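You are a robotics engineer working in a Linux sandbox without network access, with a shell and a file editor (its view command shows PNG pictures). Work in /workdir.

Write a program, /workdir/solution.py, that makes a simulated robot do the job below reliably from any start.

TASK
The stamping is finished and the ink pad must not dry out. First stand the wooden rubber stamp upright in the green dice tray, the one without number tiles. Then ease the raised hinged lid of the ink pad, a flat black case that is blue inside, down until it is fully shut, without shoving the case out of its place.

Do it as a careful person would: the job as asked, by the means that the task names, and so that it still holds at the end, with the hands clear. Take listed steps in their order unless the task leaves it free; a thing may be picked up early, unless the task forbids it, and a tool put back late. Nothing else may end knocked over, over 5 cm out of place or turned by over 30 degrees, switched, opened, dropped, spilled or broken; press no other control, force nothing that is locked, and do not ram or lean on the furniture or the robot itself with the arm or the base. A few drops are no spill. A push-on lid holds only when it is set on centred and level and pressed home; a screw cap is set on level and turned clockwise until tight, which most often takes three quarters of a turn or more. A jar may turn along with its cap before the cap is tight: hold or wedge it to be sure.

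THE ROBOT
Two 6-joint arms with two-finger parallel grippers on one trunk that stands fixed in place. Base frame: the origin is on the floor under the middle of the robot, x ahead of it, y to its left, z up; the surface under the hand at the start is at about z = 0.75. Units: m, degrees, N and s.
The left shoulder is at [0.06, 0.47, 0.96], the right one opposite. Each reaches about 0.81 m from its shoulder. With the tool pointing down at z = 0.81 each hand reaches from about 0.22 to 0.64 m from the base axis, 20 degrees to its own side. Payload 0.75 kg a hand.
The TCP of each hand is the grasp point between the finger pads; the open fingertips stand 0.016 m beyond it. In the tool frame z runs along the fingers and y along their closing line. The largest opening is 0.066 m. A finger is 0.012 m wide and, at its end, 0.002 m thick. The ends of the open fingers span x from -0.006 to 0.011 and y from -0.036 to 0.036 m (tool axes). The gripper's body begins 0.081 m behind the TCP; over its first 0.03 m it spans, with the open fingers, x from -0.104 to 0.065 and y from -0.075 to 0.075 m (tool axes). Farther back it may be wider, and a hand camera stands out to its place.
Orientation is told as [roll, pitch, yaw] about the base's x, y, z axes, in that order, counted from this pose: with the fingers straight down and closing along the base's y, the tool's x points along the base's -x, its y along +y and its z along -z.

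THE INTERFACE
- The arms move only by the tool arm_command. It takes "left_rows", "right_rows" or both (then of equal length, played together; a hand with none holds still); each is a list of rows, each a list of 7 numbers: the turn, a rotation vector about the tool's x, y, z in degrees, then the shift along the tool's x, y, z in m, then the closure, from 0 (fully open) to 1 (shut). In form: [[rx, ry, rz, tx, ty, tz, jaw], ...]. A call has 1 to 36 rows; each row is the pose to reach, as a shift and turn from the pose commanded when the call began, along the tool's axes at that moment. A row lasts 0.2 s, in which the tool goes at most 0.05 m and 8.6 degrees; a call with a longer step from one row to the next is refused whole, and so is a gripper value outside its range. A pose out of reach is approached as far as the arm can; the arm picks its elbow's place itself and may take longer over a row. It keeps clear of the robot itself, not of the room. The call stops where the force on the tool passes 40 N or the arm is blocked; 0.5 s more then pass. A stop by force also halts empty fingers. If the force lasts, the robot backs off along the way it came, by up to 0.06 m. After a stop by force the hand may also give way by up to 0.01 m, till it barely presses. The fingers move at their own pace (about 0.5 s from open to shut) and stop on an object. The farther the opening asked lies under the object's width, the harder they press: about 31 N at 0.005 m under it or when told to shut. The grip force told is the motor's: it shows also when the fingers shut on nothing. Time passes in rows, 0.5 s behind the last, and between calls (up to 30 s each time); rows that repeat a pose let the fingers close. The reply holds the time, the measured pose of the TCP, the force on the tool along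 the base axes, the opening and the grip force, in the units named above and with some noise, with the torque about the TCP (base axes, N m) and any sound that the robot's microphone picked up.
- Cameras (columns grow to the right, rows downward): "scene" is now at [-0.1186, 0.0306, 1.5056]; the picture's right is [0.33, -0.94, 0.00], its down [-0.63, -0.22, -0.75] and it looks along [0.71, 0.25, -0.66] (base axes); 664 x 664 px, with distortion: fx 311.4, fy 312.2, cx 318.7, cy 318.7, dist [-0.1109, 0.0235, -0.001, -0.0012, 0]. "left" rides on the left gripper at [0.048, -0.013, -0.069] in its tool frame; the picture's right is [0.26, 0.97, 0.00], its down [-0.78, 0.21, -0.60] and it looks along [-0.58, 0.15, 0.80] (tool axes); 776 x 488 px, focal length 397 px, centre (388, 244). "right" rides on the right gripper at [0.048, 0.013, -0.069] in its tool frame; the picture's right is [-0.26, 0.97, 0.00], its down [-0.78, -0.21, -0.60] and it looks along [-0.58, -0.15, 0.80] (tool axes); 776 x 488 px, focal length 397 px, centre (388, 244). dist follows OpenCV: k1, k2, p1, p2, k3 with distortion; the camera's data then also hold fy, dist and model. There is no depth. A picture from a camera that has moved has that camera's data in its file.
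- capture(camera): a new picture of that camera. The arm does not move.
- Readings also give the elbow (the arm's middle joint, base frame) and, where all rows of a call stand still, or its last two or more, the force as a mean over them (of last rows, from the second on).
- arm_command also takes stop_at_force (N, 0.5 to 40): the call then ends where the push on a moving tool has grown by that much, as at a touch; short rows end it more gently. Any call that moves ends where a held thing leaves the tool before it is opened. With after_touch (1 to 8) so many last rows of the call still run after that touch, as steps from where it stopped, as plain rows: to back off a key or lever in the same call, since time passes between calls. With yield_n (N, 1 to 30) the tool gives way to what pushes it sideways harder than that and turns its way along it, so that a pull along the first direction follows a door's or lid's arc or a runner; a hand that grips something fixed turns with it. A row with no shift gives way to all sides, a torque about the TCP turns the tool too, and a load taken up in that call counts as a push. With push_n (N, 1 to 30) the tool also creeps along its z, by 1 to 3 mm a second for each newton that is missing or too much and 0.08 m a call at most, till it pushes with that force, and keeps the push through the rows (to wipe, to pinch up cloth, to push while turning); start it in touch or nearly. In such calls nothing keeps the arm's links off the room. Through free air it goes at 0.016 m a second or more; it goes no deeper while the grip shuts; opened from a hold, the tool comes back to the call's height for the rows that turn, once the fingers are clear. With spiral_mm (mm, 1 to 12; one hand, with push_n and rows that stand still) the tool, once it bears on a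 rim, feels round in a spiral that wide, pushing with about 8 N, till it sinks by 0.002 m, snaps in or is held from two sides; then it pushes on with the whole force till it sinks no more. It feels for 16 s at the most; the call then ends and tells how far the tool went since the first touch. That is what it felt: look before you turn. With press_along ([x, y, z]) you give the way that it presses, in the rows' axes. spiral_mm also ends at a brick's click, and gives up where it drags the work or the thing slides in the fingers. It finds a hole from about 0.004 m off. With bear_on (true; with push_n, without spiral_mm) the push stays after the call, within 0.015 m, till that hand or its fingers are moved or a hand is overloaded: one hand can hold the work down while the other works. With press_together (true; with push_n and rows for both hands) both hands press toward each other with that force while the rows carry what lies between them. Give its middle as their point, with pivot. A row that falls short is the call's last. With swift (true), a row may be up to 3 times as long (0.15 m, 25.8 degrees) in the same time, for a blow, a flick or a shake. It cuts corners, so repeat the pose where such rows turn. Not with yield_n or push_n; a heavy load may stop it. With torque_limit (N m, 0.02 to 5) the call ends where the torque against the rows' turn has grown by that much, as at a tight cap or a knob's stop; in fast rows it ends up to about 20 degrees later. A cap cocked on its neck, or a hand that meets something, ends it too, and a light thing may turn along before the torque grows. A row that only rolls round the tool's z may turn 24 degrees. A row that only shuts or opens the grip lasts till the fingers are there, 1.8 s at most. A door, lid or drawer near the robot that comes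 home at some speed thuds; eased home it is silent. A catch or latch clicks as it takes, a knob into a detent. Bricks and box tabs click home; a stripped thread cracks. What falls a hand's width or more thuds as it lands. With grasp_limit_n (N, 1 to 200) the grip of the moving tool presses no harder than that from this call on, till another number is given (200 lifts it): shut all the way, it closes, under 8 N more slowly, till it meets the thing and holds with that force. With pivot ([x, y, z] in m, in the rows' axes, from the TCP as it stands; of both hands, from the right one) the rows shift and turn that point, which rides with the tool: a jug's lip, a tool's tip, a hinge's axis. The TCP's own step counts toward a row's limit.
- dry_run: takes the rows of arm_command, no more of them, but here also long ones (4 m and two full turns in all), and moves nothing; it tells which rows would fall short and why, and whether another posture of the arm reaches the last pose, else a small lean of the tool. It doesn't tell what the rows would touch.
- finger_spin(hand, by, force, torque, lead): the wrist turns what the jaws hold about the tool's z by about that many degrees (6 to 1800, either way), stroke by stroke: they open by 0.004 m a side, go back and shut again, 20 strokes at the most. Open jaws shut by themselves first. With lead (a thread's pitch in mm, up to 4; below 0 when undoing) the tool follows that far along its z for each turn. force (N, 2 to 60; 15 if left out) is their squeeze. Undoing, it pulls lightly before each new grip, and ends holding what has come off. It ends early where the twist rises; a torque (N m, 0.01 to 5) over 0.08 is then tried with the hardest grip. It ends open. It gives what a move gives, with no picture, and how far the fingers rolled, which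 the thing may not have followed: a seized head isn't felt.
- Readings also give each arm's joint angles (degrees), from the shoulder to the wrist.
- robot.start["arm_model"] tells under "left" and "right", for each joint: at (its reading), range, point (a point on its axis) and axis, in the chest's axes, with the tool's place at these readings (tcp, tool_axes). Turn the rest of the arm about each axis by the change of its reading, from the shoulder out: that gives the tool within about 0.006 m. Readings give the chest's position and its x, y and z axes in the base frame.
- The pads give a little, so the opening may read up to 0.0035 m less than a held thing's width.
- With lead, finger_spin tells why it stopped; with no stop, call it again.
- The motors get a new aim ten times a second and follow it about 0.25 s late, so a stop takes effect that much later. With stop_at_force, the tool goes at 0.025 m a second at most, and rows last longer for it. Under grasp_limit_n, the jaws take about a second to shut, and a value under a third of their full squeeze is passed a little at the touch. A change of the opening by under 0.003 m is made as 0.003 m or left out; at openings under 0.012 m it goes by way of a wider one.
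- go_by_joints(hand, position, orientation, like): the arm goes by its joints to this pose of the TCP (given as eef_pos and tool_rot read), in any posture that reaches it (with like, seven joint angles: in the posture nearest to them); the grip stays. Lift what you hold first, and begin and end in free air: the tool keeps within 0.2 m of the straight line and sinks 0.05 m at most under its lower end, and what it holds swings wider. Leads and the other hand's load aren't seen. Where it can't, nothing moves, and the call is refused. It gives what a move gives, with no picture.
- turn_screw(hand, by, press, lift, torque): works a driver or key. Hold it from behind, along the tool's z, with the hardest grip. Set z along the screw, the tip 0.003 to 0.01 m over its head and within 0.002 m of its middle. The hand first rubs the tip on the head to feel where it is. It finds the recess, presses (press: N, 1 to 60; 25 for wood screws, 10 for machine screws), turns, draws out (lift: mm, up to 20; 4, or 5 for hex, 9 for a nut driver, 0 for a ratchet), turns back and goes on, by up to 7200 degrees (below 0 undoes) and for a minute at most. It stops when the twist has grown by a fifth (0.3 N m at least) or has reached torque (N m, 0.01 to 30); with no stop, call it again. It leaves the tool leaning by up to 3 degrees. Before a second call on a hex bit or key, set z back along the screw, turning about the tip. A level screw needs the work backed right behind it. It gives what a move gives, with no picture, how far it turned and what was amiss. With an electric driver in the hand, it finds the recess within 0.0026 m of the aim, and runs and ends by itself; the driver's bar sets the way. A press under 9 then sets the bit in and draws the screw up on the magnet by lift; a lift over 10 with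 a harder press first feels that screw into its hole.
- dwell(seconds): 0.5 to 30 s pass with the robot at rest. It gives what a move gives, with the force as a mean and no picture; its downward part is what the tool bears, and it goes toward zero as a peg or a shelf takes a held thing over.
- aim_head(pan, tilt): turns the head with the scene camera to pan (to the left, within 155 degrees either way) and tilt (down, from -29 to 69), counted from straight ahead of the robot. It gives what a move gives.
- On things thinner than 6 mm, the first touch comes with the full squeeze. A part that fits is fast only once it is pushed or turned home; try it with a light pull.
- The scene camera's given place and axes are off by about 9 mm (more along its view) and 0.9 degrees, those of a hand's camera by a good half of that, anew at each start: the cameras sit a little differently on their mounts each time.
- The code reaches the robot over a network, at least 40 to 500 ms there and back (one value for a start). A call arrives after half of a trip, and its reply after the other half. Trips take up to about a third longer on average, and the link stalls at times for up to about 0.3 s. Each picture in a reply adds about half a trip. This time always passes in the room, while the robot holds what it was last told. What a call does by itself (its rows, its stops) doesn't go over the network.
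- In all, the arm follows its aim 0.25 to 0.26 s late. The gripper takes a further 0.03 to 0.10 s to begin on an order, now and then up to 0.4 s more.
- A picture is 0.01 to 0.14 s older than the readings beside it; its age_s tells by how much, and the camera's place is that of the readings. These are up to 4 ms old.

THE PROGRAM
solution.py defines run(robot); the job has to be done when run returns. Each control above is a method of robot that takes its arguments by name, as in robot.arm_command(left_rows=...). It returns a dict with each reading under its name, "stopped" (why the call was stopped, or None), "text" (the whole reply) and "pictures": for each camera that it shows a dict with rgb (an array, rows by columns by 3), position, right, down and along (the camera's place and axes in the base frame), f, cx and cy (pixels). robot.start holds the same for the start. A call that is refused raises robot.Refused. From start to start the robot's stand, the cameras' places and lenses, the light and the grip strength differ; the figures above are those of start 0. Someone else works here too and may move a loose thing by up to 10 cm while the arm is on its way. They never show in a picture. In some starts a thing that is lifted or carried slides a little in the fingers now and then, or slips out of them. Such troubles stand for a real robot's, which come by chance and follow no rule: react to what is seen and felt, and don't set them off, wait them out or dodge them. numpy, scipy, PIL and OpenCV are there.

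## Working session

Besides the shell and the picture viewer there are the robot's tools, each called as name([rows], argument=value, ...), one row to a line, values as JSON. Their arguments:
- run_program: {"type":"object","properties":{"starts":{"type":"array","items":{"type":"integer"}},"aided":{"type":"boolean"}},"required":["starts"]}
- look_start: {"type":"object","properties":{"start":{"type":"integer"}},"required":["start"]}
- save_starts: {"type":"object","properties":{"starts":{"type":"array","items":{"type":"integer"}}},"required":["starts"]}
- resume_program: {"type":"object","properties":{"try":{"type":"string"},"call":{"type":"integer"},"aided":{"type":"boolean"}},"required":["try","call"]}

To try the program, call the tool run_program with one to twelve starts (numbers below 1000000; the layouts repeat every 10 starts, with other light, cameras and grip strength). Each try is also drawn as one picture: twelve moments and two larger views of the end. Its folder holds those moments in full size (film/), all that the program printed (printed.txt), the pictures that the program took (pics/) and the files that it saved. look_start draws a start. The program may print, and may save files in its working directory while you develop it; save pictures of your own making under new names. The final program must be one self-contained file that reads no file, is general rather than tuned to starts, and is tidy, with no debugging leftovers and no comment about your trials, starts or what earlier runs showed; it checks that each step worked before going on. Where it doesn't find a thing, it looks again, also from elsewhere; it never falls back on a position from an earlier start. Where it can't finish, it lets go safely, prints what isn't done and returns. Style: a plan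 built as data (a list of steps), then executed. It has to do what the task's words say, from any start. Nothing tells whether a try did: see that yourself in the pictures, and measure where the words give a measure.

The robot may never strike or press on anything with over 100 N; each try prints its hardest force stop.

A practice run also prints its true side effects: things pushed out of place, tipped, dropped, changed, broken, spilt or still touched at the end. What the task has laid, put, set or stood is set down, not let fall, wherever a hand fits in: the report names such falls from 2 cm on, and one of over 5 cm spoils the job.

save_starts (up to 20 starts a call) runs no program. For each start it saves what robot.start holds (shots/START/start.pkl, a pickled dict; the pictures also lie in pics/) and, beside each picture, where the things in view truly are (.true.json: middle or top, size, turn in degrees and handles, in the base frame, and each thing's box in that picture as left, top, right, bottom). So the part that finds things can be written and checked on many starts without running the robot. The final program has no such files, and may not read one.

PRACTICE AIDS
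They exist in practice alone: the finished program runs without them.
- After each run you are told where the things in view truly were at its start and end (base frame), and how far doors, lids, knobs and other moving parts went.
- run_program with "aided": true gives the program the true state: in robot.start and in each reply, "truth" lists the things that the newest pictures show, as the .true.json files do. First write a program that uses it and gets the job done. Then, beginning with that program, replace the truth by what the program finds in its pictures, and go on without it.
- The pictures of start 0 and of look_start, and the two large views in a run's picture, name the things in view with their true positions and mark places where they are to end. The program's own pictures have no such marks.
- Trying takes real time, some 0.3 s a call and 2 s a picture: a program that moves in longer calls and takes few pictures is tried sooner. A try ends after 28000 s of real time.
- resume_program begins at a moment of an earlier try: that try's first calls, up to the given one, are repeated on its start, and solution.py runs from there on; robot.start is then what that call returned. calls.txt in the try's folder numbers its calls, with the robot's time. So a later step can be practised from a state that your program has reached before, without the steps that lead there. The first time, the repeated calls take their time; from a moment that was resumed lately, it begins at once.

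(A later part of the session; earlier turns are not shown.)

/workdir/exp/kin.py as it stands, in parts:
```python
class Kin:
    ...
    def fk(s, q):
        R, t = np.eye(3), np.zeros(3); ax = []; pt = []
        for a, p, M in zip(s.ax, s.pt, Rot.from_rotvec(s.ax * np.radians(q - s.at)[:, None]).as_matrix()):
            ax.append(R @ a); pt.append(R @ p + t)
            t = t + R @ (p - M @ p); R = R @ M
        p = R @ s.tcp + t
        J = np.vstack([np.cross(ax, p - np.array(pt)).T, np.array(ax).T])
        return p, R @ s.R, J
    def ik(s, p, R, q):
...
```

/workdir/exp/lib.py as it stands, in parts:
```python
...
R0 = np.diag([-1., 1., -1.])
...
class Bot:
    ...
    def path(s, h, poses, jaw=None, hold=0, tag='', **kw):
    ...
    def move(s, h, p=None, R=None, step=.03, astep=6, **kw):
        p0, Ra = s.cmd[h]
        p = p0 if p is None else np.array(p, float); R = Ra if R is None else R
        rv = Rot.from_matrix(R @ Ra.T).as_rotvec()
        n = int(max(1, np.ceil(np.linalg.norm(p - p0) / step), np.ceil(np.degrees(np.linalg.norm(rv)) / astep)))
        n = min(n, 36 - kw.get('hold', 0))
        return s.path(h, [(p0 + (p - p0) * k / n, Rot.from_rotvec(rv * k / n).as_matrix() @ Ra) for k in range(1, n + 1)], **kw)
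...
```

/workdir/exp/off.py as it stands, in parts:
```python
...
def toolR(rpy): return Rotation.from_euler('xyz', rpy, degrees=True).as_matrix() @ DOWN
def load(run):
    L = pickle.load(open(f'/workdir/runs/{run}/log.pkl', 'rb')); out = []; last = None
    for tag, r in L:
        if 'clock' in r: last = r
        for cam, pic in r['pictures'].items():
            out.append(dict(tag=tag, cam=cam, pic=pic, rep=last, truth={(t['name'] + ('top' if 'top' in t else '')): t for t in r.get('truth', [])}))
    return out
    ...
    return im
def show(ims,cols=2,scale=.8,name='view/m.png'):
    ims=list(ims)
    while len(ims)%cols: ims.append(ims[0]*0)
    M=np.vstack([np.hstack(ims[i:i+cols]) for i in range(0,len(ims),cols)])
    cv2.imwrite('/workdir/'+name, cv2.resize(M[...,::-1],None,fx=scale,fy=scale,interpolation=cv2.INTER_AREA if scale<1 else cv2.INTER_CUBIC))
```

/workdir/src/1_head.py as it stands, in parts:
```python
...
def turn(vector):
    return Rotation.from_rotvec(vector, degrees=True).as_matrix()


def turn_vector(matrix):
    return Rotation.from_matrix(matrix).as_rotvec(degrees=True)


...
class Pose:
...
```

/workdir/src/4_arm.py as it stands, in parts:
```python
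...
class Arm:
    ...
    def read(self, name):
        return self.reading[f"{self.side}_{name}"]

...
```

```bash
cd /workdir && cut -c1-170 runs/008_start0/dbg.txt | grep -v "dwell"; echo; grep -A40 "== ease" runs/008_start1/dbg.txt | cut -c1-150 | grep -v dwell | head -24
```

```text
== move the arms out of the view 0.0 [0.37, -0.04, 0.801] 0
== find the tray and the ink pad 6.9 [0.37, -0.04, 0.801] 0
  pad_in OK sup 0.92 n 59 off [ 3.4 -8.3  0. ] rot [0.  0.  1.5] skew [0. 0. 0.] lid 113.4 111.3 others [0.92, 0.41]
== calibrate the hand camera 9.5 [0.37, -0.04, 0.801] 0
  mount [ 3.9  2.6 -5.7] [ 3.2  0.  -2.5] tray [412.2 170.9 756. ] [0.4, 0.17, 0.756]
== measure the ink pad 19.5 [0.37, -0.04, 0.801] 0
  locate_pad OK sup 0.82 n 253 off [ 2.8 -3.2 -2. ] rot [0.  0.  0.9] skew [-1.  -1.9  4.2] lid 111.7 111.3 others [0.82, 0.82, 0.82, 0.82]
== find the stamp 32.3 [0.37, -0.04, 0.801] 0
  locate_stamp OK sup 1.00 n 63 off [ 2.   0.4 -3. ] rot [  -1.1   -2.2 -179.1] skew [-1.  -1.9  4.2] lid 0.0 111.3 others [1.0, 0.78, 1.0, 1.0]
== grip the stamp 53.9 [0.37, -0.04, 0.801] 0
  locate_stamp OK sup 0.83 n 94 off [ 5.1 -4.5 -1.3] rot [  -2.9   -0.4 -177.9] skew [-1.  -1.9  4.2] lid 0.0 111.3 others [0.83, 0.83, 0.83]
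  locate_stamp OK sup 0.83 n 121 off [ 6.1 -5.1 -1.4] rot [  -2.8   -1.5 -178.3] skew [-1.  -1.9  4.2] lid 0.0 111.3 others [0.83, 0.83, 0.83]
  locate_stamp OK sup 0.95 n 159 off [ 6.2 -5.5 -1.3] rot [  -2.9   -1.6 -178.7] skew [-1.  -1.9  4.2] lid 0.0 111.3 others [0.95, 0.95, 0.95]
== carry the stamp over the tray 97.8 [0.371, -0.041, 0.801] 0
== stand the stamp in the tray 106.0 [0.383, 0.154, 0.89] 4
== see that the stamp stands in the tray 145.8 [0.383, 0.16, 0.795] 0
  locate_stamp OK sup 1.00 n 65 off [ 1.7 -1.9 -1.9] rot [0.1 0.7 9.1] skew [-1.  -1.9  4.2] lid 0.0 111.3 others [0.98, 1.0, 1.0, 0.91]
== find the lid 155.9 [0.383, 0.16, 0.795] 0
    arm_c 157.1 lid 111.3 [0.37, -0.04, 0.756] 0.0 [0.3692, 0.1236, 0.9188] 0.0659
    arm_c 160.3 lid 111.3 [0.37, -0.04, 0.756] 0.0 [0.3483, -0.0197, 0.8925] 0.0659
    arm_c 161.4 lid 111.3 [0.37, -0.04, 0.756] 0.0 [0.3492, -0.0195, 0.886] 0.0659
    arm_c 164.8 lid 111.3 [0.37, -0.04, 0.756] 0.0 [0.3468, -0.0218, 0.8875] 0.0659
    arm_c 178.8 lid 111.3 [0.37, -0.04, 0.756] 0.0 [0.3491, -0.0203, 0.8947] 0.0659
  locate_pad OK sup 1.00 n 334 off [ 2.4 -2.5 -1.7] rot [0.  0.  0.9] skew [-0.7 -1.8  4.2] lid 111.5 111.3 others [1.0, 1.0, 1.0, 0.68]
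== put a finger on each side of the lid 185.1 [0.383, 0.16, 0.795] 0
    arm_c 187.8 lid 111.3 [0.37, -0.04, 0.756] 0.0 [0.3767, 0.0282, 0.8909] 0.0659
    arm_c 193.4 lid 111.3 [0.37, -0.04, 0.756] 0.0 [0.3755, 0.0278, 0.8748] 0.0659
  track_pad OK sup 0.98 n 343 off [ 3.8 -3.2 -2.2] rot [0.  0.  0.9] skew [-0.2 -1.9  3.7] lid 111.2 111.3 others [0.98]
    arm_c 200.0 lid 111.3 [0.37, -0.04, 0.756] 0.0 [0.3751, 0.0275, 0.8724] 0.0359
    arm_c 202.8 lid 111.3 [0.37, -0.04, 0.756] 0.0 [0.3755, 0.0272, 0.8519] 0.0359
    arm_c 213.4 lid 111.3 [0.37, -0.04, 0.756] 0.0 [0.376, 0.0257, 0.8511] 0.0359
    arm_c 220.8 lid 111.3 [0.37, -0.04, 0.756] 0.0 [0.3775, 0.0267, 0.8347] 0.0359
    arm_c 235.1 lid 111.3 [0.37, -0.04, 0.756] 0.0 [0.378, 0.0258, 0.8316] 0.0279
== tip the lid onto the lower finger 235.1 [0.383, 0.16, 0.795] 0
    arm_c 243.1 lid 98.7 [0.37, -0.04, 0.756] 0.0 [0.3746, -0.0028, 0.8203] 0.0279
    arm_c 250.9 lid 75.1 [0.37, -0.04, 0.756] 0.0 [0.3748, -0.0292, 0.8203] 0.0279
    arm_c 255.1 lid 61.6 [0.37, -0.04, 0.756] 0.0 [0.3753, -0.0419, 0.8164] 0.0279
    arm_c 261.1 lid 61.6 [0.37, -0.04, 0.756] 0.0 [0.3778, -0.041, 0.8301] 0.0279
  track_pad OK sup 0.98 n 281 off [ 3.  -0.5 -1.6] rot [0.  0.  0.9] skew [ 0.8 -1.1  4.9] lid 59.7 61.6 others [0.98, 0.76, 0.37]
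    arm_c 266.2 lid 61.6 [0.37, -0.04, 0.756] 0.0 [0.378, -0.041, 0.831] 0.0181
    arm_c 274.0 lid 50.3 [0.37, -0.04, 0.756] 0.0 [0.3769, -0.0542, 0.8216] 0.0181
    arm_c 278.4 lid 37.3 [0.37, -0.04, 0.756] 0.0 [0.3781, -0.0603, 0.8178] 0.0181
    arm_c 283.8 lid 36.2 [0.37, -0.04, 0.756] 0.0 [0.3784, -0.0613, 0.8172] 0.0181
    arm_c 288.8 lid 34.8 [0.37, -0.04, 0.756] 0.0 [0.3777, -0.0624, 0.8165] 0.0181
  track_pad OK sup 0.92 n 184 off [ 6.3 -0.1 -2.1] rot [0.  0.  0.9] skew [ 0.5 -2.1  4.8] lid 33.6 34.8 others [0.92, 0.92, 0.71]
== ease the lid down 290.4 [0.383, 0.16, 0.795] 0
    arm_c 292.2 lid 33.5 [0.37, -0.04, 0.756] 0.0 [0.3775, -0.062, 0.8168] 0.022
    arm_c 293.6 lid 30.9 [0.37, -0.04, 0.756] 0.0 [0.377, -0.0628, 0.8163] 0.026
    arm_c 295.0 lid 29.6 [0.37, -0.04, 0.756] 0.0 [0.3767, -0.0623, 0.8167] 0.03
    arm_c 296.4 lid 28.6 [0.37, -0.04, 0.756] 0.0 [0.3777, -0.0616, 0.8171] 0.034
  track_pad OK sup 0.94 n 195 off [ 6.8  0.1 -2.3] rot [0.  0.  0.9] skew [ 0.3 -2.1  4.7] lid 27.1 28.2 others [0.94, 0.93, 0.93]
    arm_c 307.4 lid 26.7 [0.37, -0.038, 0.756] 0.0 [0.3802, -0.0587, 0.8107] 0.034
    arm_c 315.2 lid 23.8 [0.371, -0.037, 0.756] 1.0 [0.3831, -0.0586, 0.8061] 0.034
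    arm_c 317.4 lid 22.0 [0.371, -0.037, 0.756] 1.0 [0.3833, -0.0588, 0.8037] 0.034
    arm_c 325.2 lid 16.9 [0.371, -0.037, 0.756] 1.0 [0.3835, -0.0611, 0.7971] 0.034
    arm_c 326.2 lid 16.6 [0.371, -0.037, 0.756] 1.0 [0.3834, -0.0613, 0.7968] 0.034
    arm_c 333.4 lid 10.2 [0.371, -0.037, 0.756] 1.0 [0.3837, -0.0663, 0.7909] 0.034
    arm_c 340.0 lid 3.8 [0.371, -0.037, 0.756] 1.0 [0.3841, -0.0696, 0.7865] 0.034
    arm_c 345.8 lid -0.0 [0.371, -0.037, 0.756] 1.0 [0.3818, -0.0812, 0.7782] 0.034
    arm_c 349.1 lid -0.0 [0.371, -0.037, 0.756] 1.0 [0.3808, -0.1046, 0.8031] 0.034
    arm_c 350.8 lid -0.0 [0.371, -0.037, 0.756] 1.0 [0.3804, -0.105, 0.803] 0.0659
== see that the lid is shut 350.8 [0.383, 0.16, 0.795] 0
    arm_c 353.6 lid -0.0 [0.371, -0.037, 0.756] 1.0 [0.3787, -0.1076, 0.8994] 0.0659
    arm_c 355.6 lid -0.0 [0.371, -0.037, 0.756] 1.0 [0.3537, -0.0176, 0.9164] 0.0659
    arm_c 356.7 lid -0.0 [0.371, -0.037, 0.756] 1.0 [0.3548, -0.0155, 0.9078] 0.0659
    arm_c 371.1 lid -0.0 [0.371, -0.037, 0.756] 1.0 [0.3531, -0.0161, 0.8984] 0.0659
  locate_pad OK sup 0.98 n 204 off [  3.  -19.4  -4.2] rot [0.  0.  1.2] skew [-7.1 -1.9  3.5] lid 5.8 -0.0 others [0.98, 0.98, 0.98, 0.98]
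== move the hand clear 372.7 [0.383, 0.16, 0.795] 0

== ease the lid down 303.0 [0.337, 0.101, 0.795] 0
    arm_c 305.1 lid 29.5 [0.32, -0.09, 0.756] 0.0 [0.3257, -0.1161, 0.811] 0.0219
    arm_c 306.7 lid 27.9 [0.32, -0.09, 0.756] 0.0 [0.3256, -0.116, 0.8111] 0.0259
    arm_c 308.2 lid 26.2 [0.32, -0.09, 0.756] 0.0 [0.3258, -0.1158, 0.8112] 0.0299
    arm_c 309.8 lid 24.5 [0.32, -0.09, 0.756] 0.0 [0.3258, -0.1158, 0.8111] 0.034
  track_pad OK sup 0.77 n 173 off [ 0.4 -0.  -6.8] rot [0.  0.  0.3] skew [ 1.4 -2.8  0.4] lid 25.0 24.5 others [0.77, 0.77, 0.76]
    arm_c 319.3 lid 20.6 [0.319, -0.087, 0.756] 0.0 [0.3229, -0.1112, 0.7991] 0.034
    arm_c 327.2 lid 16.5 [0.32, -0.086, 0.756] 0.0 [0.3248, -0.1101, 0.7921] 0.034
    arm_c 329.4 lid 14.4 [0.32, -0.086, 0.756] 0.0 [0.3253, -0.1112, 0.7903] 0.0339
    arm_c 337.2 lid 8.9 [0.32, -0.086, 0.756] 1.0 [0.3251, -0.1131, 0.784] 0.034
    arm_c 338.3 lid 7.9 [0.32, -0.086, 0.756] 1.0 [0.3248, -0.1135, 0.783] 0.034
    arm_c 345.5 lid 2.1 [0.32, -0.086, 0.756] 1.0 [0.3254, -0.1168, 0.7789] 0.0339
    arm_c 352.2 lid -0.0 [0.32, -0.086, 0.756] 1.0 [0.3258, -0.1205, 0.7744] 0.0339
    arm_c 357.8 lid -0.0 [0.32, -0.086, 0.756] 1.0 [0.3247, -0.1276, 0.7714] 0.0328
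    arm_c 361.3 lid -0.0 [0.32, -0.086, 0.756] 1.0 [0.323, -0.1557, 0.7936] 0.0339
    arm_c 363.8 lid -0.0 [0.32, -0.086, 0.756] 1.0 [0.3227, -0.1567, 0.793] 0.0659
== see that the lid is shut 363.8 [0.337, 0.101, 0.795] 0
    arm_c 366.6 lid -0.0 [0.32, -0.086, 0.756] 1.0 [0.3206, -0.158, 0.8953] 0.0659
    arm_c 368.7 lid -0.0 [0.32, -0.086, 0.756] 1.0 [0.2961, -0.0694, 0.9074] 0.0659
    arm_c 369.7 lid -0.0 [0.32, -0.086, 0.756] 1.0 [0.2975, -0.0662, 0.9013] 0.0659
  locate_pad OK sup 0.98 n 208 off [ 10.  -21.8  -4.4] rot [0.  0.  0.2] skew [-1.9 -2.5  1.6] lid 3.5 -0.0 others [0.98, 0.98, 0.98, 0.98]
== move the hand clear 382.8 [0.337, 0.101, 0.795] 0
```

```bash
cd /workdir && cat >> exp/off.py <<'E'
def load2(run): return pickle.load(open(f'/workdir/runs/{run}/log2.pkl','rb'))
def unpack(pic): return dict(pic, rgb=cv2.imdecode(pic['rgb'],-1))
def meas(rep,h='right'): return Pose(np.array(rep[h+'_eef_pos']),toolR(rep[h+'_tool_rot']))
E
cat > a12.py <<'E'
exec(open('exp/off.py').read())
np.set_printoptions(precision=1)
L=load2(sys.argv[1]); cmd=None; t0,t1=map(float,sys.argv[2:4])
for kind,step,name,kw,rep in L:
    if kind!='call' or 'right_eef_pos' not in rep: continue
    m=meas(rep)
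    if cmd is None: cmd=m
    n=0
    if 'right_rows' in kw:
        r=kw['right_rows'][-1]; n=len(kw['right_rows']); cmd=cmd@Pose(np.array(r[3:6]),turn(r[:3]))
    if t0<=rep['clock']<=t1: print(name[:5],n,rep['clock'],'pos',m.place*1e3,'err',(m.place-cmd.place)*1e3,turn_vector(m.axes@cmd.axes.T),np.delete(rep['right_joint angles'],2))
E
python3 a12.py 008_start0 157 266
```

```text
arm_c 1 157.1 pos [369.2 123.6 918.8] err [ 14.8  -0.3 -56.5] [ 62.2 -39.   -3.1] [62.4 64.1 13.5  0.3 78.6  4.7]
arm_c 13 160.3 pos [348.3 -19.7 892.5] err [ -37.3  -72.5 -205.4] [ 61.2 -38.4  -2.9] [56.6 41.7 58.4  2.1 81.2 59.4]
arm_c 3 161.4 pos [349.2 -19.5 886. ] err [ -29.9  -61.  -208. ] [ 61.6 -38.7  -3.1] [56.5 41.6 59.7  2.1 79.4 59.4]
dwell 0 163.0 pos [349.2 -19.7 885.9] err [ -29.9  -61.2 -208.1] [ 61.6 -38.7  -3.1] [56.5 41.6 59.8  2.2 79.4 59.4]
arm_c 6 164.8 pos [346.8 -21.8 887.5] err [ -36.8  -72.2 -210.2] [ 60.5 -37.8  -3.2] [56.5 41.5 59.7  2.4 80.4 59.4]
dwell 0 166.4 pos [346.9 -21.7 888. ] err [ -36.7  -72.1 -209.7] [ 60.6 -37.9  -3.3] [56.5 41.4 59.7  2.5 80.4 59.3]
dwell 0 168.0 pos [347.2 -21.5 888.5] err [ -36.4  -71.9 -209.2] [ 60.7 -37.9  -3.3] [56.5 41.4 59.7  2.5 80.4 59.3]
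dwell 0 169.6 pos [347.3 -21.4 889. ] err [ -36.3  -71.8 -208.7] [ 60.7 -37.9  -3.3] [56.5 41.3 59.7  2.5 80.3 59.3]
dwell 0 171.2 pos [347.3 -21.6 889.7] err [ -36.3  -72.  -208. ] [ 60.8 -38.   -3.3] [56.5 41.3 59.7  2.5 80.3 59.3]
dwell 0 172.8 pos [347.5 -21.5 890.1] err [ -36.1  -71.9 -207.6] [ 60.8 -38.   -3.3] [56.4 41.2 59.7  2.5 80.3 59.3]
dwell 0 174.4 pos [347.4 -21.4 890.4] err [ -36.2  -71.8 -207.3] [ 60.9 -38.   -3.3] [56.4 41.2 59.7  2.5 80.3 59.3]
dwell 0 176.0 pos [347.4 -21.3 890.8] err [ -36.2  -71.7 -206.9] [ 60.9 -38.   -3.3] [56.4 41.1 59.7  2.5 80.3 59.3]
dwell 0 177.6 pos [347.6 -21.4 891.3] err [ -36.   -71.8 -206.4] [ 61.  -38.1  -3.3] [56.4 41.1 59.7  2.5 80.3 59.3]
arm_c 3 178.8 pos [349.1 -20.3 894.7] err [ -37.   -75.5 -203. ] [ 61.  -38.1  -3.4] [56.4 40.6 60.   2.3 79.6 59.3]
dwell 0 180.3 pos [349.  -20.3 895. ] err [ -37.1  -75.5 -202.7] [ 61.  -38.   -3.4] [56.4 40.5 60.   2.3 79.6 59.3]
dwell 0 181.9 pos [348.9 -20.3 895.3] err [ -37.2  -75.5 -202.4] [ 61.  -38.   -3.4] [56.4 40.4 60.1  2.3 79.6 59.3]
dwell 0 183.5 pos [348.9 -20.2 895.7] err [ -37.2  -75.4 -202. ] [ 61.1 -38.1  -3.3] [56.5 40.4 60.1  2.3 79.6 59.3]
dwell 0 185.1 pos [348.9 -20.2 895.9] err [ -37.2  -75.4 -201.8] [ 61.1 -38.1  -3.3] [56.5 40.4 60.1  2.3 79.6 59.3]
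arm_c 8 187.8 pos [376.7  28.2 890.9] err [  -3.2  -25.2 -148.5] [ 62.5 -38.9  -3.3] [57.  59.3 25.2  1.7 94.5 60.3]
dwell 0 189.4 pos [376.8  28.6 890.9] err [  -3.1  -24.8 -148.5] [ 62.5 -38.9  -3.3] [57.  59.4 24.9  1.7 94.7 60.3]
dwell 0 191.0 pos [376.8  28.7 891. ] err [  -3.1  -24.7 -148.4] [ 62.5 -39.   -3.3] [57.  59.5 24.8  1.7 94.7 60.3]
arm_c 9 193.4 pos [375.5  27.8 874.8] err [   4.7  -10.7 -161.8] [ 62.6 -39.1  -3.2] [57.1 61.2 24.4  1.7 94.8 60.3]
dwell 0 195.0 pos [375.2  27.6 873.4] err [   4.4  -10.9 -163.2] [ 62.6 -39.1  -3.2] [57.1 61.2 24.7  1.7 94.6 60.3]
dwell 0 196.6 pos [375.1  27.6 873.1] err [   4.3  -10.9 -163.5] [ 62.5 -39.1  -3.2] [57.1 61.3 24.7  1.7 94.6 60.4]
dwell 0 198.2 pos [375.1  27.5 872.9] err [   4.3  -11.  -163.7] [ 62.5 -39.1  -3.2] [57.1 61.3 24.8  1.7 94.6 60.4]
arm_c 4 200.0 pos [375.1  27.5 872.4] err [   4.3  -11.  -164.2] [ 62.5 -39.   -3.2] [57.1 61.3 24.8  1.7 94.5 60.4]
arm_c 11 202.8 pos [375.5  27.2 851.9] err [  13.3    8.  -179.1] [ 62.5 -39.3  -3.5] [57.  61.4 28.5  1.7 91.  60.2]
dwell 0 204.4 pos [375.5  26.8 851.3] err [  13.3    7.6 -179.7] [ 62.4 -39.2  -3.5] [57.  61.5 28.6  1.7 90.9 60.2]
dwell 0 206.0 pos [375.5  26.6 850.9] err [  13.3    7.4 -180.1] [ 62.3 -39.2  -3.6] [57.  61.5 28.6  1.7 90.9 60.2]
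dwell 0 207.6 pos [375.7  26.7 850.4] err [  13.5    7.5 -180.6] [ 62.2 -39.2  -3.6] [57.  61.5 28.7  1.8 90.9 60.2]
dwell 0 209.2 pos [375.7  26.6 850. ] err [  13.5    7.4 -181. ] [ 62.2 -39.2  -3.6] [57.  61.5 28.7  1.8 90.9 60.2]
dwell 0 210.8 pos [375.5  26.3 849.8] err [  13.3    7.1 -181.2] [ 62.2 -39.2  -3.6] [57.  61.5 28.7  1.8 90.9 60.2]
dwell 0 212.4 pos [375.5  26.2 849.6] err [  13.3    7.  -181.4] [ 62.2 -39.1  -3.7] [57.  61.5 28.8  1.8 90.9 60.2]
arm_c 2 213.4 pos [376.   25.7 851.1] err [  11.9    5.8 -180. ] [ 61.9 -39.1  -3.6] [56.9 61.5 28.4  1.6 91.3 59.8]
dwell 0 215.0 pos [376.3  25.8 851.4] err [  12.2    5.9 -179.7] [ 62.  -39.1  -3.7] [56.9 61.6 28.3  1.6 91.3 59.8]
dwell 0 216.6 pos [376.4  25.9 851.6] err [  12.3    6.  -179.5] [ 62.  -39.1  -3.7] [56.9 61.6 28.3  1.6 91.3 59.8]
arm_c 18 220.8 pos [377.5  26.7 834.7] err [  22.9   23.9 -190.5] [ 62.3 -39.1  -3.3] [56.9 61.6 31.4  1.6 87.7 59.1]
dwell 0 222.4 pos [377.4  26.6 834.2] err [  22.8   23.8 -191. ] [ 62.3 -39.1  -3.3] [56.9 61.6 31.5  1.6 87.7 59.1]
dwell 0 223.9 pos [377.4  26.1 834. ] err [  22.8   23.3 -191.2] [ 62.2 -39.1  -3.2] [56.9 61.6 31.5  1.6 87.6 59.1]
dwell 0 225.5 pos [377.4  26.  833.6] err [  22.8   23.2 -191.6] [ 62.2 -39.   -3.3] [56.9 61.7 31.5  1.6 87.6 59.1]
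dwell 0 227.1 pos [377.5  25.9 833.3] err [  22.9   23.1 -191.9] [ 62.2 -39.   -3.3] [56.8 61.7 31.6  1.6 87.6 59.1]
dwell 0 228.7 pos [377.5  25.8 833. ] err [  22.9   23.  -192.2] [ 62.1 -39.   -3.3] [56.8 61.7 31.6  1.6 87.6 59.1]
dwell 0 230.3 pos [377.3  25.8 832.6] err [  22.7   23.  -192.6] [ 62.1 -39.   -3.3] [56.8 61.7 31.6  1.6 87.6 59.1]
dwell 0 231.9 pos [377.3  25.7 832.3] err [  22.7   22.9 -192.9] [ 62.1 -39.   -3.3] [56.8 61.7 31.6  1.6 87.6 59.1]
dwell 0 233.5 pos [377.3  25.7 832.1] err [  22.7   22.9 -193.1] [ 62.1 -38.9  -3.3] [56.8 61.8 31.6  1.6 87.6 59.1]
arm_c 4 235.1 pos [378.   25.8 831.6] err [  23.4   23.  -193.6] [ 62.1 -39.1  -3.2] [56.8 61.8 31.7  1.5 87.4 59.1]
arm_c 36 243.1 pos [374.6  -2.8 820.3] err [   7.8    2.3 -227.5] [ 60.7 -38.2  -3.2] [53.6 47.3 62.7  7.5 64.5 53.7]
arm_c 36 250.9 pos [374.8 -29.2 820.3] err [  -1.    -8.8 -248.1] [ 61.  -38.1  -3.3] [49.6 38.6 81.  17.8 48.5 42.3]
arm_c 18 255.1 pos [375.3 -41.9 816.4] err [  -3.2  -11.4 -260.7] [ 61.1 -37.8  -3.4] [47.3 36.1 88.  25.9 42.1 33.3]
dwell 0 256.6 pos [375.3 -42.  816.6] err [  -3.2  -11.5 -260.5] [ 61.1 -37.9  -3.5] [47.3 36.  88.  25.9 42.1 33.3]
arm_c 19 261.1 pos [377.8 -41.  830.1] err [  -8.9  -22.4 -249. ] [ 61.3 -38.1  -3.7] [47.2 34.2 88.8 26.3 41.4 33.1]
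dwell 0 262.6 pos [377.9 -41.  830.4] err [  -8.8  -22.4 -248.7] [ 61.3 -38.1  -3.7] [47.2 34.2 88.8 26.3 41.4 33.1]
dwell 0 264.2 pos [377.8 -41.1 830.6] err [  -8.9  -22.5 -248.5] [ 61.3 -38.1  -3.8] [47.2 34.1 88.8 26.3 41.4 33.1]
```

```bash
cd /workdir && python3 a12.py 008_start0 0 157 | grep -v dwell | cut -c1-140; cat > a13.py <<'E'
exec(open('exp/off.py').read())
for kind,step,name,kw,rep in load2(sys.argv[1]):
    if kind=='call' and name=='arm_command' and ('short' in rep['text'] or 'reach' in rep['text']): print(rep['clock'],rep['text'][:330])
E
python3 a13.py 008_start0 | head
```

```text
start 0 0.0 pos [ 314.  -163.6 1040.3] err [0. 0. 0.] [0. 0. 0.] [50.3  8.  83.7  0.1 89.  50.2]
arm_c 0 3.7 pos [ 313.9 -163.7 1040.1] err [-0.1 -0.1 -0.2] [0. 0. 0.] [50.3  8.  83.7  0.1 89.  50.2]
arm_c 13 6.9 pos [ 302.4 -398.4 1079. ] err [ 2.4  1.6 -1. ] [0.3 0.2 0.2] [ 16.2 -19.9 106.8   0.3  93.3  16. ]
aim_h 0 8.2 pos [ 302.3 -399.9 1078.8] err [ 2.3  0.1 -1.2] [0.4 0.3 0.1] [ 15.8 -20.  106.9   0.5  93.3  15.6]
aim_h 0 9.5 pos [ 302.1 -400.  1078.6] err [ 2.1  0.  -1.4] [0.4 0.3 0.1] [ 15.8 -20.1 107.    0.5  93.3  15.6]
arm_c 1 10.5 pos [ 301.9 -400.1 1078.5] err [ 1.9 -0.1 -1.5] [0.4 0.3 0.1] [ 15.7 -20.1 107.    0.5  93.3  15.6]
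arm_c 16 14.3 pos [ 313.2 -189.2  913.4] err [-0.2 -0.9  3.4] [ 0.3 -0.1 -0. ] [ 47.9   9.5 106.8   0.1  63.4  72.8]
arm_c 1 15.3 pos [ 313.3 -189.   913.5] err [-0.1 -0.7  3.5] [ 0.3 -0.1 -0. ] [ 47.9   9.5 106.8   0.1  63.4  72.8]
arm_c 5 16.9 pos [ 314.  -206.6  904.3] err [ 0.6  1.7 -5.7] [-0.7  0.7 -0.2] [ 46.1   9.  109.5   0.1  62.6  54.2]
arm_c 1 17.9 pos [ 313.9 -206.7  904.2] err [ 0.5  1.6 -5.8] [-0.7  0.7 -0.2] [ 46.    9.  109.5   0.1  62.6  54.2]
arm_c 5 19.5 pos [ 313.1 -227.2  905.6] err [-0.3  1.1 -4.4] [-0.4  0.4 -0.1] [ 43.8   6.1 113.1   0.1  61.3  34.8]
arm_c 1 20.6 pos [ 312.9 -227.4  905.6] err [-0.5  0.9 -4.4] [-0.4  0.4 -0.1] [ 43.8   6.1 113.2   0.1  61.3  34.8]
arm_c 13 23.7 pos [350.3 -27.5 911.9] err [ 1.5 -2.4  1.9] [ 0.2 -0.1  0.1] [56.7 38.2 60.9  0.1 80.8 55. ]
arm_c 2 24.7 pos [351.6 -24.8 904.8] err [2.8 0.3 6.4] [ 0.5 -0.4  0.1] [56.8 38.9 61.   0.1 79.5 55.1]
arm_c 3 30.7 pos [349.  -25.2 898. ] err [2.3 0.8 3.7] [ 0.4 -0.5 -0.1] [57.  39.1 61.9 -0.1 78.8 55.7]
arm_c 2 33.8 pos [346.8 -27.8 900.3] err [-0.  -1.9 -6.2] [-0.6  0.1 -0.1] [57.1 39.2 61.5 -0.1 80.4 55.7]
arm_c 11 36.6 pos [338.7 -72.9 920.9] err [ -0.1   0.5 -11.4] [-1.2  0.6 -0.2] [54.1 29.8 73.7  2.1 78.7  4.1]
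arm_c 1 37.4 pos [338.6 -73.  920.9] err [ -0.2   0.4 -11.4] [-1.2  0.6 -0.2] [54.1 29.8 73.7  2.2 78.6  4.1]
arm_c 8 41.2 pos [339.8 -73.3 932.9] err [ -0.8  -0.  -13.8] [-1.5  0.9  0.1] [53.9 28.4 73.8  2.3 78.7  3.6]
arm_c 1 55.0 pos [340.3 -73.3 936.5] err [ -0.3  -0.  -10.2] [-1.2  0.7  0.1] [53.8 28.  73.7  2.3 78.7  3.6]
arm_c 8 57.2 pos [335.  -92.9 912.8] err [ 1.6  0.3 -7.2] [-1.2  0.7 -0.2] [ 54.3   9.  115.5  -2.6  20.9   7.5]
arm_c 8 59.5 pos [336.3 -91.3 883. ] err [2.3 0.9 7.8] [ 0.5 -0.7 -0.3] [ 54.4  12.5 118.6  -5.2  12.1  10.2]
arm_c 8 72.8 pos [331.5 -94.  864.3] err [-0.3 -0.3  4.1] [ 0.2 -0.2  0.3] [ 54.3  14.6 118.9  -2.   12.1   6.6]
arm_c 4 76.2 pos [332.  -93.8 864.3] err [ 0.2 -0.1  4.1] [ 0.2 -0.3  0.3] [ 54.3  14.7 118.8  -2.2  12.1   6.7]
arm_c 12 79.3 pos [359.4 -65.5 838.7] err [-1.5 -1.3  2.3] [-0.1 -0.1  0.1] [ 53.7  23.5 110.3  -2.5  11.9   6.7]
arm_c 15 89.5 pos [375.9 -44.3 824.7] err [-1.  -0.4  2.8] [-0.1 -0.1  0.2] [ 53.6  28.9 104.   -2.   12.7   6.2]
arm_c 4 97.8 pos [378.  -44.3 825.3] err [ 1.1 -0.4  3.4] [-0.  -0.2 -0. ] [ 53.4  29.  103.7  -2.3  12.7   6.5]
arm_c 12 100.8 pos [375.4 -47.5 897.6] err [ -1.8  -3.5 -18.1] [-1.7  1.1 -0.1] [53.4 20.8 99.9 -1.1 26.8  5.3]
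arm_c 21 106.0 pos [387.7 151.4 915. ] err [ 0.  -0.7 -0.8] [-0.5  0.1 -0.2] [62.4 57.7 31.  -1.1 55.4  5.8]
arm_c 14 109.5 pos [388.4 153.8 842.4] err [1.  1.7 5.1] [ 0.2 -0.3  0. ] [62.4 60.5 39.8 -1.  43.1  5.7]
arm_c 8 124.3 pos [388.4 152.6 836.7] err [1.  0.5 3.4] [-0.  -0.1  0. ] [62.4 60.8 40.2 -1.  42.7  5.7]
arm_c 8 126.6 pos [388.1 152.2 830.3] err [0.7 0.1 1. ] [-0.3 -0.  -0. ] [62.4 61.3 40.2 -1.  42.4  5.7]
arm_c 8 128.8 pos [388.8 153.4 830.2] err [1.4 1.3 4.9] [ 0.2 -0.3  0. ] [62.4 61.4 40.3 -1.  41.7  5.7]
arm_c 8 131.0 pos [388.8 153.5 826.2] err [1.4 1.4 4.9] [ 0.2 -0.3  0. ] [62.4 61.8 40.3 -1.  41.3  5.7]
arm_c 8 133.2 pos [389.1 153.2 822.2] err [1.7 1.1 4.9] [ 0.2 -0.2  0. ] [62.4 62.1 40.4 -1.  41.   5.7]
arm_c 8 135.3 pos [389.7 154.7 821.9] err [2.3 2.6 8.6] [ 0.7 -0.5  0. ] [62.4 62.1 40.7 -1.1 40.   5.8]
arm_c 8 137.6 pos [389.8 154.8 821.7] err [ 2.4  2.6 12.4] [ 0.8 -0.6 -0.1] [62.4 62.2 40.7 -1.1 40.   5.8]
arm_c 5 139.2 pos [389.6 154.4 821.5] err [2.2 2.3 3.6] [ 0.6 -0.3 -0.1] [62.4 62.2 40.6 -1.1 40.2  5.9]
arm_c 4 140.8 pos [389.4 153.2 819.8] err [2.  1.1 1.9] [ 0.3 -0.4 -0. ] [62.4 62.2 40.8 -1.3 40.3  5.9]
arm_c 14 144.2 pos [377.4 129.8 857.1] err [  0.9  -1.2 -23. ] [-1.7  0.6 -0.1] [62.4 52.6 51.7 -1.3 41.2  6. ]
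arm_c 4 145.8 pos [377.  128.5 856.4] err [  0.5  -2.5 -23.7] [-2.   0.5 -0.1] [62.4 52.5 51.9 -1.5 41.3  6. ]
arm_c 4 147.2 pos [376.3 126.9 880.5] err [ -0.3  -4.1 -29.6] [-2.6  0.8 -0.2] [62.4 50.9 49.9 -1.6 45.6  6. ]
arm_c 9 148.3 pos [371.7 127.  919.1] err [ 10.6   8.7 -16.5] [ 21.2 -13.4  -1.2] [62.4 62.6 16.8  0.1 75.5  5.2]
arm_c 1 149.2 pos [371.8 127.1 919. ] err [ 10.7   8.8 -16.6] [ 21.2 -13.4  -1.2] [62.4 62.9 16.4  0.1 75.7  5.2]
arm_c 11 151.7 pos [371.4 125.4 918.6] err [ 16.2   8.9 -37.2] [ 41.9 -26.5  -2.3] [62.4 63.2 15.6 -0.1 76.7  5.2]
arm_c 11 154.3 pos [369.  123.6 918.7] err [ 14.6  -0.3 -56.6] [ 62.2 -39.   -3.1] [62.4 64.  13.7  0.3 78.5  4.7]
148.3 clock: 148.3
left_eef_pos: [0.2997, 0.4011, 1.0798]
left_tool_rot: [-0.7, 0.0, 0.3]
left_wrist_force: [0.7, -0.3, -0.5]
left_wrist_torque: [-0.01, 0.04, -0.01]
left_gripper_width: 0.0659
left_gripper_force: 0.2
left_joint angles: [15.5, -20.8, 0.0, 107.4, 0.6, 93.2, 15.8]
left_elbow: [0.011, 0.484, 1.262]
right_eef_pos: [0.3717,
```

```bash
cd /workdir && cat > a13.py <<'E'
exec(open('exp/off.py').read())
for kind,step,name,kw,rep in load2(sys.argv[1]):
    if kind=='call' and name=='arm_command' and ('short' in rep['text'] or 'reach' in rep['text']): print(rep['clock'],rep['stopped'],[k for k in rep if not k.startswith(('left','right'))],[l for l in rep['text'].split('\n') if 'short' in l or 'reach' in l])
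E
python3 a13.py 008_start0 | head -3; python3 a12.py 008_start0 37 72 | cut -c1-130; cat exp/kin.py
```

```text
148.3 None ['stopped', 'text', 'clock', 'chest position', 'chest axes', 'head pan, tilt', 'truth', 'pictures'] ['right hand out of reach, approached as far as the arm can: row 3 (row 3: the arm is stretched; short by 0.003 m and 4.0 degrees)']
151.7 None ['stopped', 'text', 'clock', 'chest position', 'chest axes', 'head pan, tilt', 'truth', 'pictures'] ['right hand out of reach, approached as far as the arm can: row 2 (row 2: the arm is stretched; short by 0.003 m and 4.0 degrees)']
154.3 None ['stopped', 'text', 'clock', 'chest position', 'chest axes', 'head pan, tilt', 'truth', 'pictures'] ['right hand out of reach, approached as far as the arm can: row 2 (row 2: the arm is stretched; short by 0.003 m and 4.0 degrees)']
arm_c 1 37.4 pos [338.6 -73.  920.9] err [ -0.2   0.4 -11.4] [-1.2  0.6 -0.2] [54.1 29.8 73.7  2.2 78.6  4.1]
dwell 0 39.0 pos [338.6 -73.1 921.1] err [ -0.2   0.3 -11.2] [-1.2  0.6 -0.2] [54.  29.8 73.8  2.2 78.6  4.1]
arm_c 8 41.2 pos [339.8 -73.3 932.9] err [ -0.8  -0.  -13.8] [-1.5  0.9  0.1] [53.9 28.4 73.8  2.3 78.7  3.6]
dwell 0 42.8 pos [339.9 -73.3 933.4] err [ -0.7  -0.  -13.3] [-1.5  0.9  0.1] [53.9 28.3 73.8  2.3 78.7  3.6]
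dwell 0 44.4 pos [339.9 -73.1 933.9] err [ -0.7   0.2 -12.8] [-1.4  0.9  0.1] [53.9 28.3 73.8  2.3 78.7  3.6]
dwell 0 46.0 pos [340.  -73.1 934.3] err [ -0.6   0.2 -12.4] [-1.4  0.9  0.1] [53.9 28.2 73.7  2.3 78.7  3.6]
dwell 0 47.5 pos [340.1 -73.  934.6] err [ -0.5   0.3 -12.1] [-1.3  0.8  0.1] [53.9 28.2 73.7  2.3 78.7  3.6]
dwell 0 49.1 pos [340.2 -73.  935. ] err [ -0.4   0.3 -11.7] [-1.3  0.8  0.1] [53.9 28.1 73.7  2.3 78.7  3.6]
dwell 0 50.7 pos [340.1 -73.2 935.3] err [ -0.5   0.1 -11.4] [-1.3  0.8  0.1] [53.8 28.1 73.7  2.3 78.7  3.6]
dwell 0 52.3 pos [340.2 -73.3 935.7] err [ -0.4  -0.  -11. ] [-1.3  0.7  0.1] [53.8 28.1 73.7  2.3 78.7  3.6]
dwell 0 53.9 pos [340.2 -73.3 936.2] err [ -0.4  -0.  -10.5] [-1.3  0.7  0.1] [53.8 28.  73.7  2.3 78.7  3.6]
arm_c 1 55.0 pos [340.3 -73.3 936.5] err [ -0.3  -0.  -10.2] [-1.2  0.7  0.1] [53.8 28.  73.7  2.3 78.7  3.6]
arm_c 8 57.2 pos [335.  -92.9 912.8] err [ 1.6  0.3 -7.2] [-1.2  0.7 -0.2] [ 54.3   9.  115.5  -2.6  20.9   7.5]
arm_c 8 59.5 pos [336.3 -91.3 883. ] err [2.3 0.9 7.8] [ 0.5 -0.7 -0.3] [ 54.4  12.5 118.6  -5.2  12.1  10.2]
dwell 0 61.0 pos [335.9 -91.5 882.3] err [1.9 0.7 7.1] [ 0.4 -0.6 -0.2] [ 54.4  12.5 118.7  -5.3  12.   10.2]
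dwell 0 62.6 pos [335.6 -91.7 881.8] err [1.6 0.5 6.6] [ 0.4 -0.6 -0.2] [ 54.4  12.5 118.8  -5.3  12.   10.2]
dwell 0 64.2 pos [335.5 -91.9 881.2] err [1.5 0.3 6. ] [ 0.3 -0.6 -0.2] [ 54.4  12.6 118.8  -5.3  12.   10.2]
dwell 0 65.8 pos [335.3 -92.  880.8] err [1.3 0.2 5.6] [ 0.3 -0.6 -0.2] [ 54.4  12.6 118.9  -5.3  12.   10.2]
dwell 0 67.4 pos [334.9 -92.2 880.7] err [ 0.9 -0.   5.5] [ 0.3 -0.5 -0.2] [ 54.4  12.6 118.9  -5.3  12.   10.2]
dwell 0 69.0 pos [334.8 -92.3 880.4] err [ 0.8 -0.1  5.2] [ 0.3 -0.5 -0.1] [ 54.4  12.6 118.9  -5.3  12.   10.2]
dwell 0 70.6 pos [334.7 -92.4 880.2] err [ 0.7 -0.2  5. ] [ 0.3 -0.5 -0.1] [ 54.4  12.6 118.9  -5.3  12.   10.2]
class Kin:
    USE = [0, 1, 3, 4, 5, 6]
    def __init__(s, start, h):
        m = start['arm_model'][h]; A = np.array(start['chest axes']).T; c = np.array(start['chest position'])
        s.at = np.array(m['at'])[s.USE]; s.rng = np.array(m['range'])[s.USE]
        s.pt = np.array(m['point'])[s.USE] @ A.T + c
        ax = np.array(m['axis'])[s.USE] @ A.T; s.ax = ax / np.linalg.norm(ax, axis=1)[:, None]
        s.tcp = A @ m['tcp'] + c; s.R = Rot.from_matrix(A @ np.array(m['tool_axes']).T).as_matrix()
    def fk(s, q):
        R, t = np.eye(3), np.zeros(3); ax = []; pt = []
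        for a, p, M in zip(s.ax, s.pt, Rot.from_rotvec(s.ax * np.radians(q - s.at)[:, None]).as_matrix()):
            ax.append(R @ a); pt.append(R @ p + t)
            t = t + R @ (p - M @ p); R = R @ M
        p = R @ s.tcp + t
        J = np.vstack([np.cross(ax, p - np.array(pt)).T, np.array(ax).T])
        return p, R @ s.R, J
    def ik(s, p, R, q):
        q = np.array(q, float)
        for _ in range(40):
            pk, Rk, J = s.fk(q)
            e = np.r_[p - pk, Rot.from_matrix(R @ Rk.T).as_rotvec()]
            if np.abs(e).max() < 1e-5: break
            d = np.degrees(J.T @ np.linalg.solve(J @ J.T + 1e-6 * np.eye(6), e))
            q = np.clip(q + d * min(1, 15 / np.abs(d).max()), *s.rng.T)
        return q
```

```bash
cd /workdir
cat > exp/e7.py <<'E'
def run(robot):
    b = Bot(robot); h = 'right'; k = Kin(robot.start, h)
    import io, contextlib
    out = []
    with contextlib.redirect_stdout(io.StringIO()):
        b.move('left', [.3, .42, 1.05])
        R = Rot.from_euler('x', 28, degrees=True).as_matrix() @ R0
        b.move(h, [.37, -.14, .90], R, hold=3)
        q0 = k.ik(*b.cmd[h], np.delete(b.last['right_joint angles'], 2))
        last = 0
        tri = list(np.arange(0, 3, .2)) + list(np.arange(3, -3, -.2)) + list(np.arange(-3, 3, .2)) + list(np.arange(3, -3, -1.)) + list(np.arange(-3, 3.1, 1.))
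        for a in tri:
            poses = [k.fk(q0 + (last + (a - last) * s))[:2] for s in (1/3, 2/3, 1)]
            r = b.path(h, poses); last = a
            out.append((r['clock'], q0 + a, np.delete(r['right_joint angles'], 2), r['right_eef_pos'], b.cmd[h][0]))
    pickle.dump(out, open('loop.pkl', 'wb'))
E
cat exp/lib.py exp/kin.py exp/e7.py > solution.py
```

```text
(no output)
```

run_program(starts=[0,1,8], aided=true)

```text
start 0: the program ran to its end; ended at 112 s after 90 calls; force stops 0; side effects: none; picture: runs/009_start0/film.png
truly, at the start (base frame, m): rubber stamp middle [0.37, -0.04, 0.801], turned 0.0 degrees; dice tray top [0.4, 0.17, 0.756], turned -2.0 degrees; ink pad lid middle [0.37, 0.014, 0.792], turned to 111.3 degrees (shut 0.0, open 150.0); dice tray middle [0.4, 0.17, 0.769], turned 0.0 degrees; ink pad middle [0.37, -0.04, 0.756], turned 0.0 degrees; blue die middle [0.662, 0.158, 0.759], turned -85.0 degrees; blue die middle [0.661, 0.177, 0.759], turned -82.0 degrees; pen cap middle [0.65, 0.274, 0.756], turned 77.0 degrees; folded card leaf middle [0.651, 0.303, 0.764], turned to 0.6 degrees (shut -50.0, open 120.0); dice tower middle [0.38, -0.51, 0.865], turned -90.0 degrees; folded card middle [0.658, 0.301, 0.75], turned -104.0 degrees; black sketch pen middle [0.659, 0.331, 0.755], turned 77.0 degrees
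truly, at the end (base frame, m): rubber stamp middle [0.37, -0.04, 0.801], turned 0.0 degrees; dice tray top [0.4, 0.17, 0.756], turned -2.0 degrees; ink pad lid middle [0.37, 0.014, 0.792], turned to 111.3 degrees (shut 0.0, open 150.0); ink pad middle [0.37, -0.04, 0.756], turned 0.0 degrees; dice tray middle [0.4, 0.17, 0.769], turned 0.0 degrees; dice tower middle [0.38, -0.51, 0.865], turned -90.0 degrees; card box tongue middle [0.744, -0.086, 0.769], turned to -7.0 degrees (shut 0.0, open 95.0); card box flap middle [0.743, -0.085, 0.758], turned to 37.0 degrees (shut 0.0, open 90.0)
truly, parts that move: ink pad lid turns from 0 (shut) to 150 (open) degrees: 111.3 at the start, 111.3 to 111.3 on the way, 111.3 at the end; folded card leaf turns from -50 (shut) to 120 (open) degrees: 0.6 at the start, 0.6 to 0.6 on the way, 0.6 at the end; card box right tab turns from 90 (shut) to 95 (open) degrees: 80 at the start, 80 to 80 on the way, 80 at the end; card box tongue turns from 0 (shut) to 95 (open) degrees: -7 at the start, -7 to -7 on the way, -7 at the end; card box flap turns from 0 (shut) to 90 (open) degrees: 37 at the start, 37 to 37 on the way, 37 at the end

start 1: the program ran to its end; ended at 115 s after 90 calls; force stops 0; side effects: none; picture: runs/009_start1/film.png
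truly, at the start (base frame, m): rubber stamp middle [0.32, -0.09, 0.801], turned 0.0 degrees; dice tray top [0.35, 0.12, 0.756], turned -2.0 degrees; ink pad lid middle [0.32, -0.036, 0.792], turned to 111.3 degrees (shut 0.0, open 150.0); dice tray middle [0.35, 0.12, 0.769], turned 0.0 degrees; dice tower middle [0.33, -0.56, 0.865], turned -90.0 degrees; ink pad middle [0.32, -0.09, 0.756], turned 0.0 degrees; blue die middle [0.611, 0.127, 0.759], turned -82.0 degrees; blue die middle [0.612, 0.108, 0.759], turned -85.0 degrees; pen cap middle [0.6, 0.224, 0.756], turned 77.0 degrees; card box tongue middle [0.694, -0.136, 0.769], turned to -7.0 degrees (shut 0.0, open 95.0); folded card leaf middle [0.601, 0.253, 0.764], turned to 0.6 degrees (shut -50.0, open 120.0); card box middle [0.724, -0.177, 0.76], turned -144.0 degrees; folded card middle [0.608, 0.251, 0.75], turned -104.0 degrees; black sketch pen middle [0.609, 0.281, 0.755], turned 77.0 degrees; dice cage middle [0.71, -0.644, 0.901], turned to 0.0 degrees (shut 0.0, open 180.0)
truly, at the end (base frame, m): rubber stamp middle [0.32, -0.09, 0.801], turned 0.0 degrees; dice tray top [0.35, 0.12, 0.756], turned -2.0 degrees; ink pad lid middle [0.32, -0.036, 0.792], turned to 111.3 degrees (shut 0.0, open 150.0); ink pad middle [0.32, -0.09, 0.756], turned 0.0 degrees; dice tray middle [0.35, 0.12, 0.769], turned 0.0 degrees; card box tongue middle [0.694, -0.136, 0.769], turned to -7.0 degrees (shut 0.0, open 95.0); blue die middle [0.612, 0.108, 0.759], turned -85.0 degrees; blue die middle [0.611, 0.127, 0.759], turned -82.0 degrees; card box middle [0.724, -0.177, 0.76], turned -144.0 degrees; dice tower middle [0.33, -0.56, 0.865], turned -90.0 degrees; black sketch pen middle [0.609, 0.281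, 0.755], turned 77.0 degrees; folded card leaf middle [0.601, 0.253, 0.764], turned to 0.6 degrees (shut -50.0, open 120.0)
truly, parts that move: ink pad lid turns from 0 (shut) to 150 (open) degrees: 111.3 at the start, 111.3 to 111.3 on the way, 111.3 at the end; card box tongue turns from 0 (shut) to 95 (open) degrees: -7 at the start, -7 to -7 on the way, -7 at the end; folded card leaf turns from -50 (shut) to 120 (open) degrees: 0.6 at the start, 0.6 to 0.6 on the way, 0.6 at the end; dice cage turns from 0 (shut) to 180 (open) degrees: 0 at the start, 0 to 0 on the way, 0 at the end

start 8: the program ran to its end; ended at 118 s after 90 calls; force stops 0; side effects: none; picture: runs/009_start8/film.png
truly, at the start (base frame, m): rubber stamp middle [0.37, -0.04, 0.801], turned 0.0 degrees; dice tray top [0.4, 0.17, 0.756], turned -2.0 degrees; ink pad lid middle [0.37, 0.014, 0.792], turned to 111.3 degrees (shut 0.0, open 150.0); dice tray middle [0.4, 0.17, 0.769], turned 0.0 degrees; ink pad middle [0.37, -0.04, 0.756], turned 0.0 degrees; blue die middle [0.662, 0.158, 0.759], turned -86.0 degrees; blue die middle [0.661, 0.177, 0.759], turned -83.0 degrees; dice tower middle [0.38, -0.51, 0.865], turned -90.0 degrees; pen cap middle [0.651, 0.274, 0.756], turned 77.0 degrees
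truly, at the end (base frame, m): rubber stamp middle [0.37, -0.04, 0.801], turned 0.0 degrees; dice tray top [0.4, 0.17, 0.756], turned -2.0 degrees; ink pad lid middle [0.37, 0.014, 0.792], turned to 111.3 degrees (shut 0.0, open 150.0); ink pad middle [0.37, -0.04, 0.756], turned 0.0 degrees; dice tray middle [0.4, 0.17, 0.769], turned 0.0 degrees; dice tower middle [0.38, -0.51, 0.865], turned -90.0 degrees; card box tongue middle [0.744, -0.086, 0.769], turned to -7.0 degrees (shut 0.0, open 95.0)
truly, parts that move: ink pad lid turns from 0 (shut) to 150 (open) degrees: 111.3 at the start, 111.3 to 111.3 on the way, 111.3 at the end; card box right tab turns from 90 (shut) to 95 (open) degrees: 80 at the start, 80 to 80 on the way, 80 at the end; card box tongue turns from 0 (shut) to 95 (open) degrees: -7 at the start, -7 to -7 on the way, -7 at the end
```

```bash
cd /workdir && cat > a14.py <<'E'
import pickle,numpy as np
try:
    import matplotlib; matplotlib.use('Agg'); import matplotlib.pyplot as plt
except Exception as e: print(e); raise SystemExit
f,ax=plt.subplots(3,6,figsize=(18,9))
for i,s in enumerate((0,1,8)):
    o=pickle.load(open(f'runs/009_start{s}/loop.pkl','rb')); c=np.array([x[1] for x in o]); m=np.array([x[2] for x in o])
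    for j in range(6): ax[i,j].plot(c[:76,j]-c[0,j],(c-m)[:76,j],'.-'); ax[i,j].plot(c[75:,j]-c[0,j],(c-m)[75:,j],'r.-'); ax[i,j].grid()
plt.tight_layout(); plt.savefig('view/m.png',dpi=80)
E
python3 a14.py
```

```text
No module named 'matplotlib'
```

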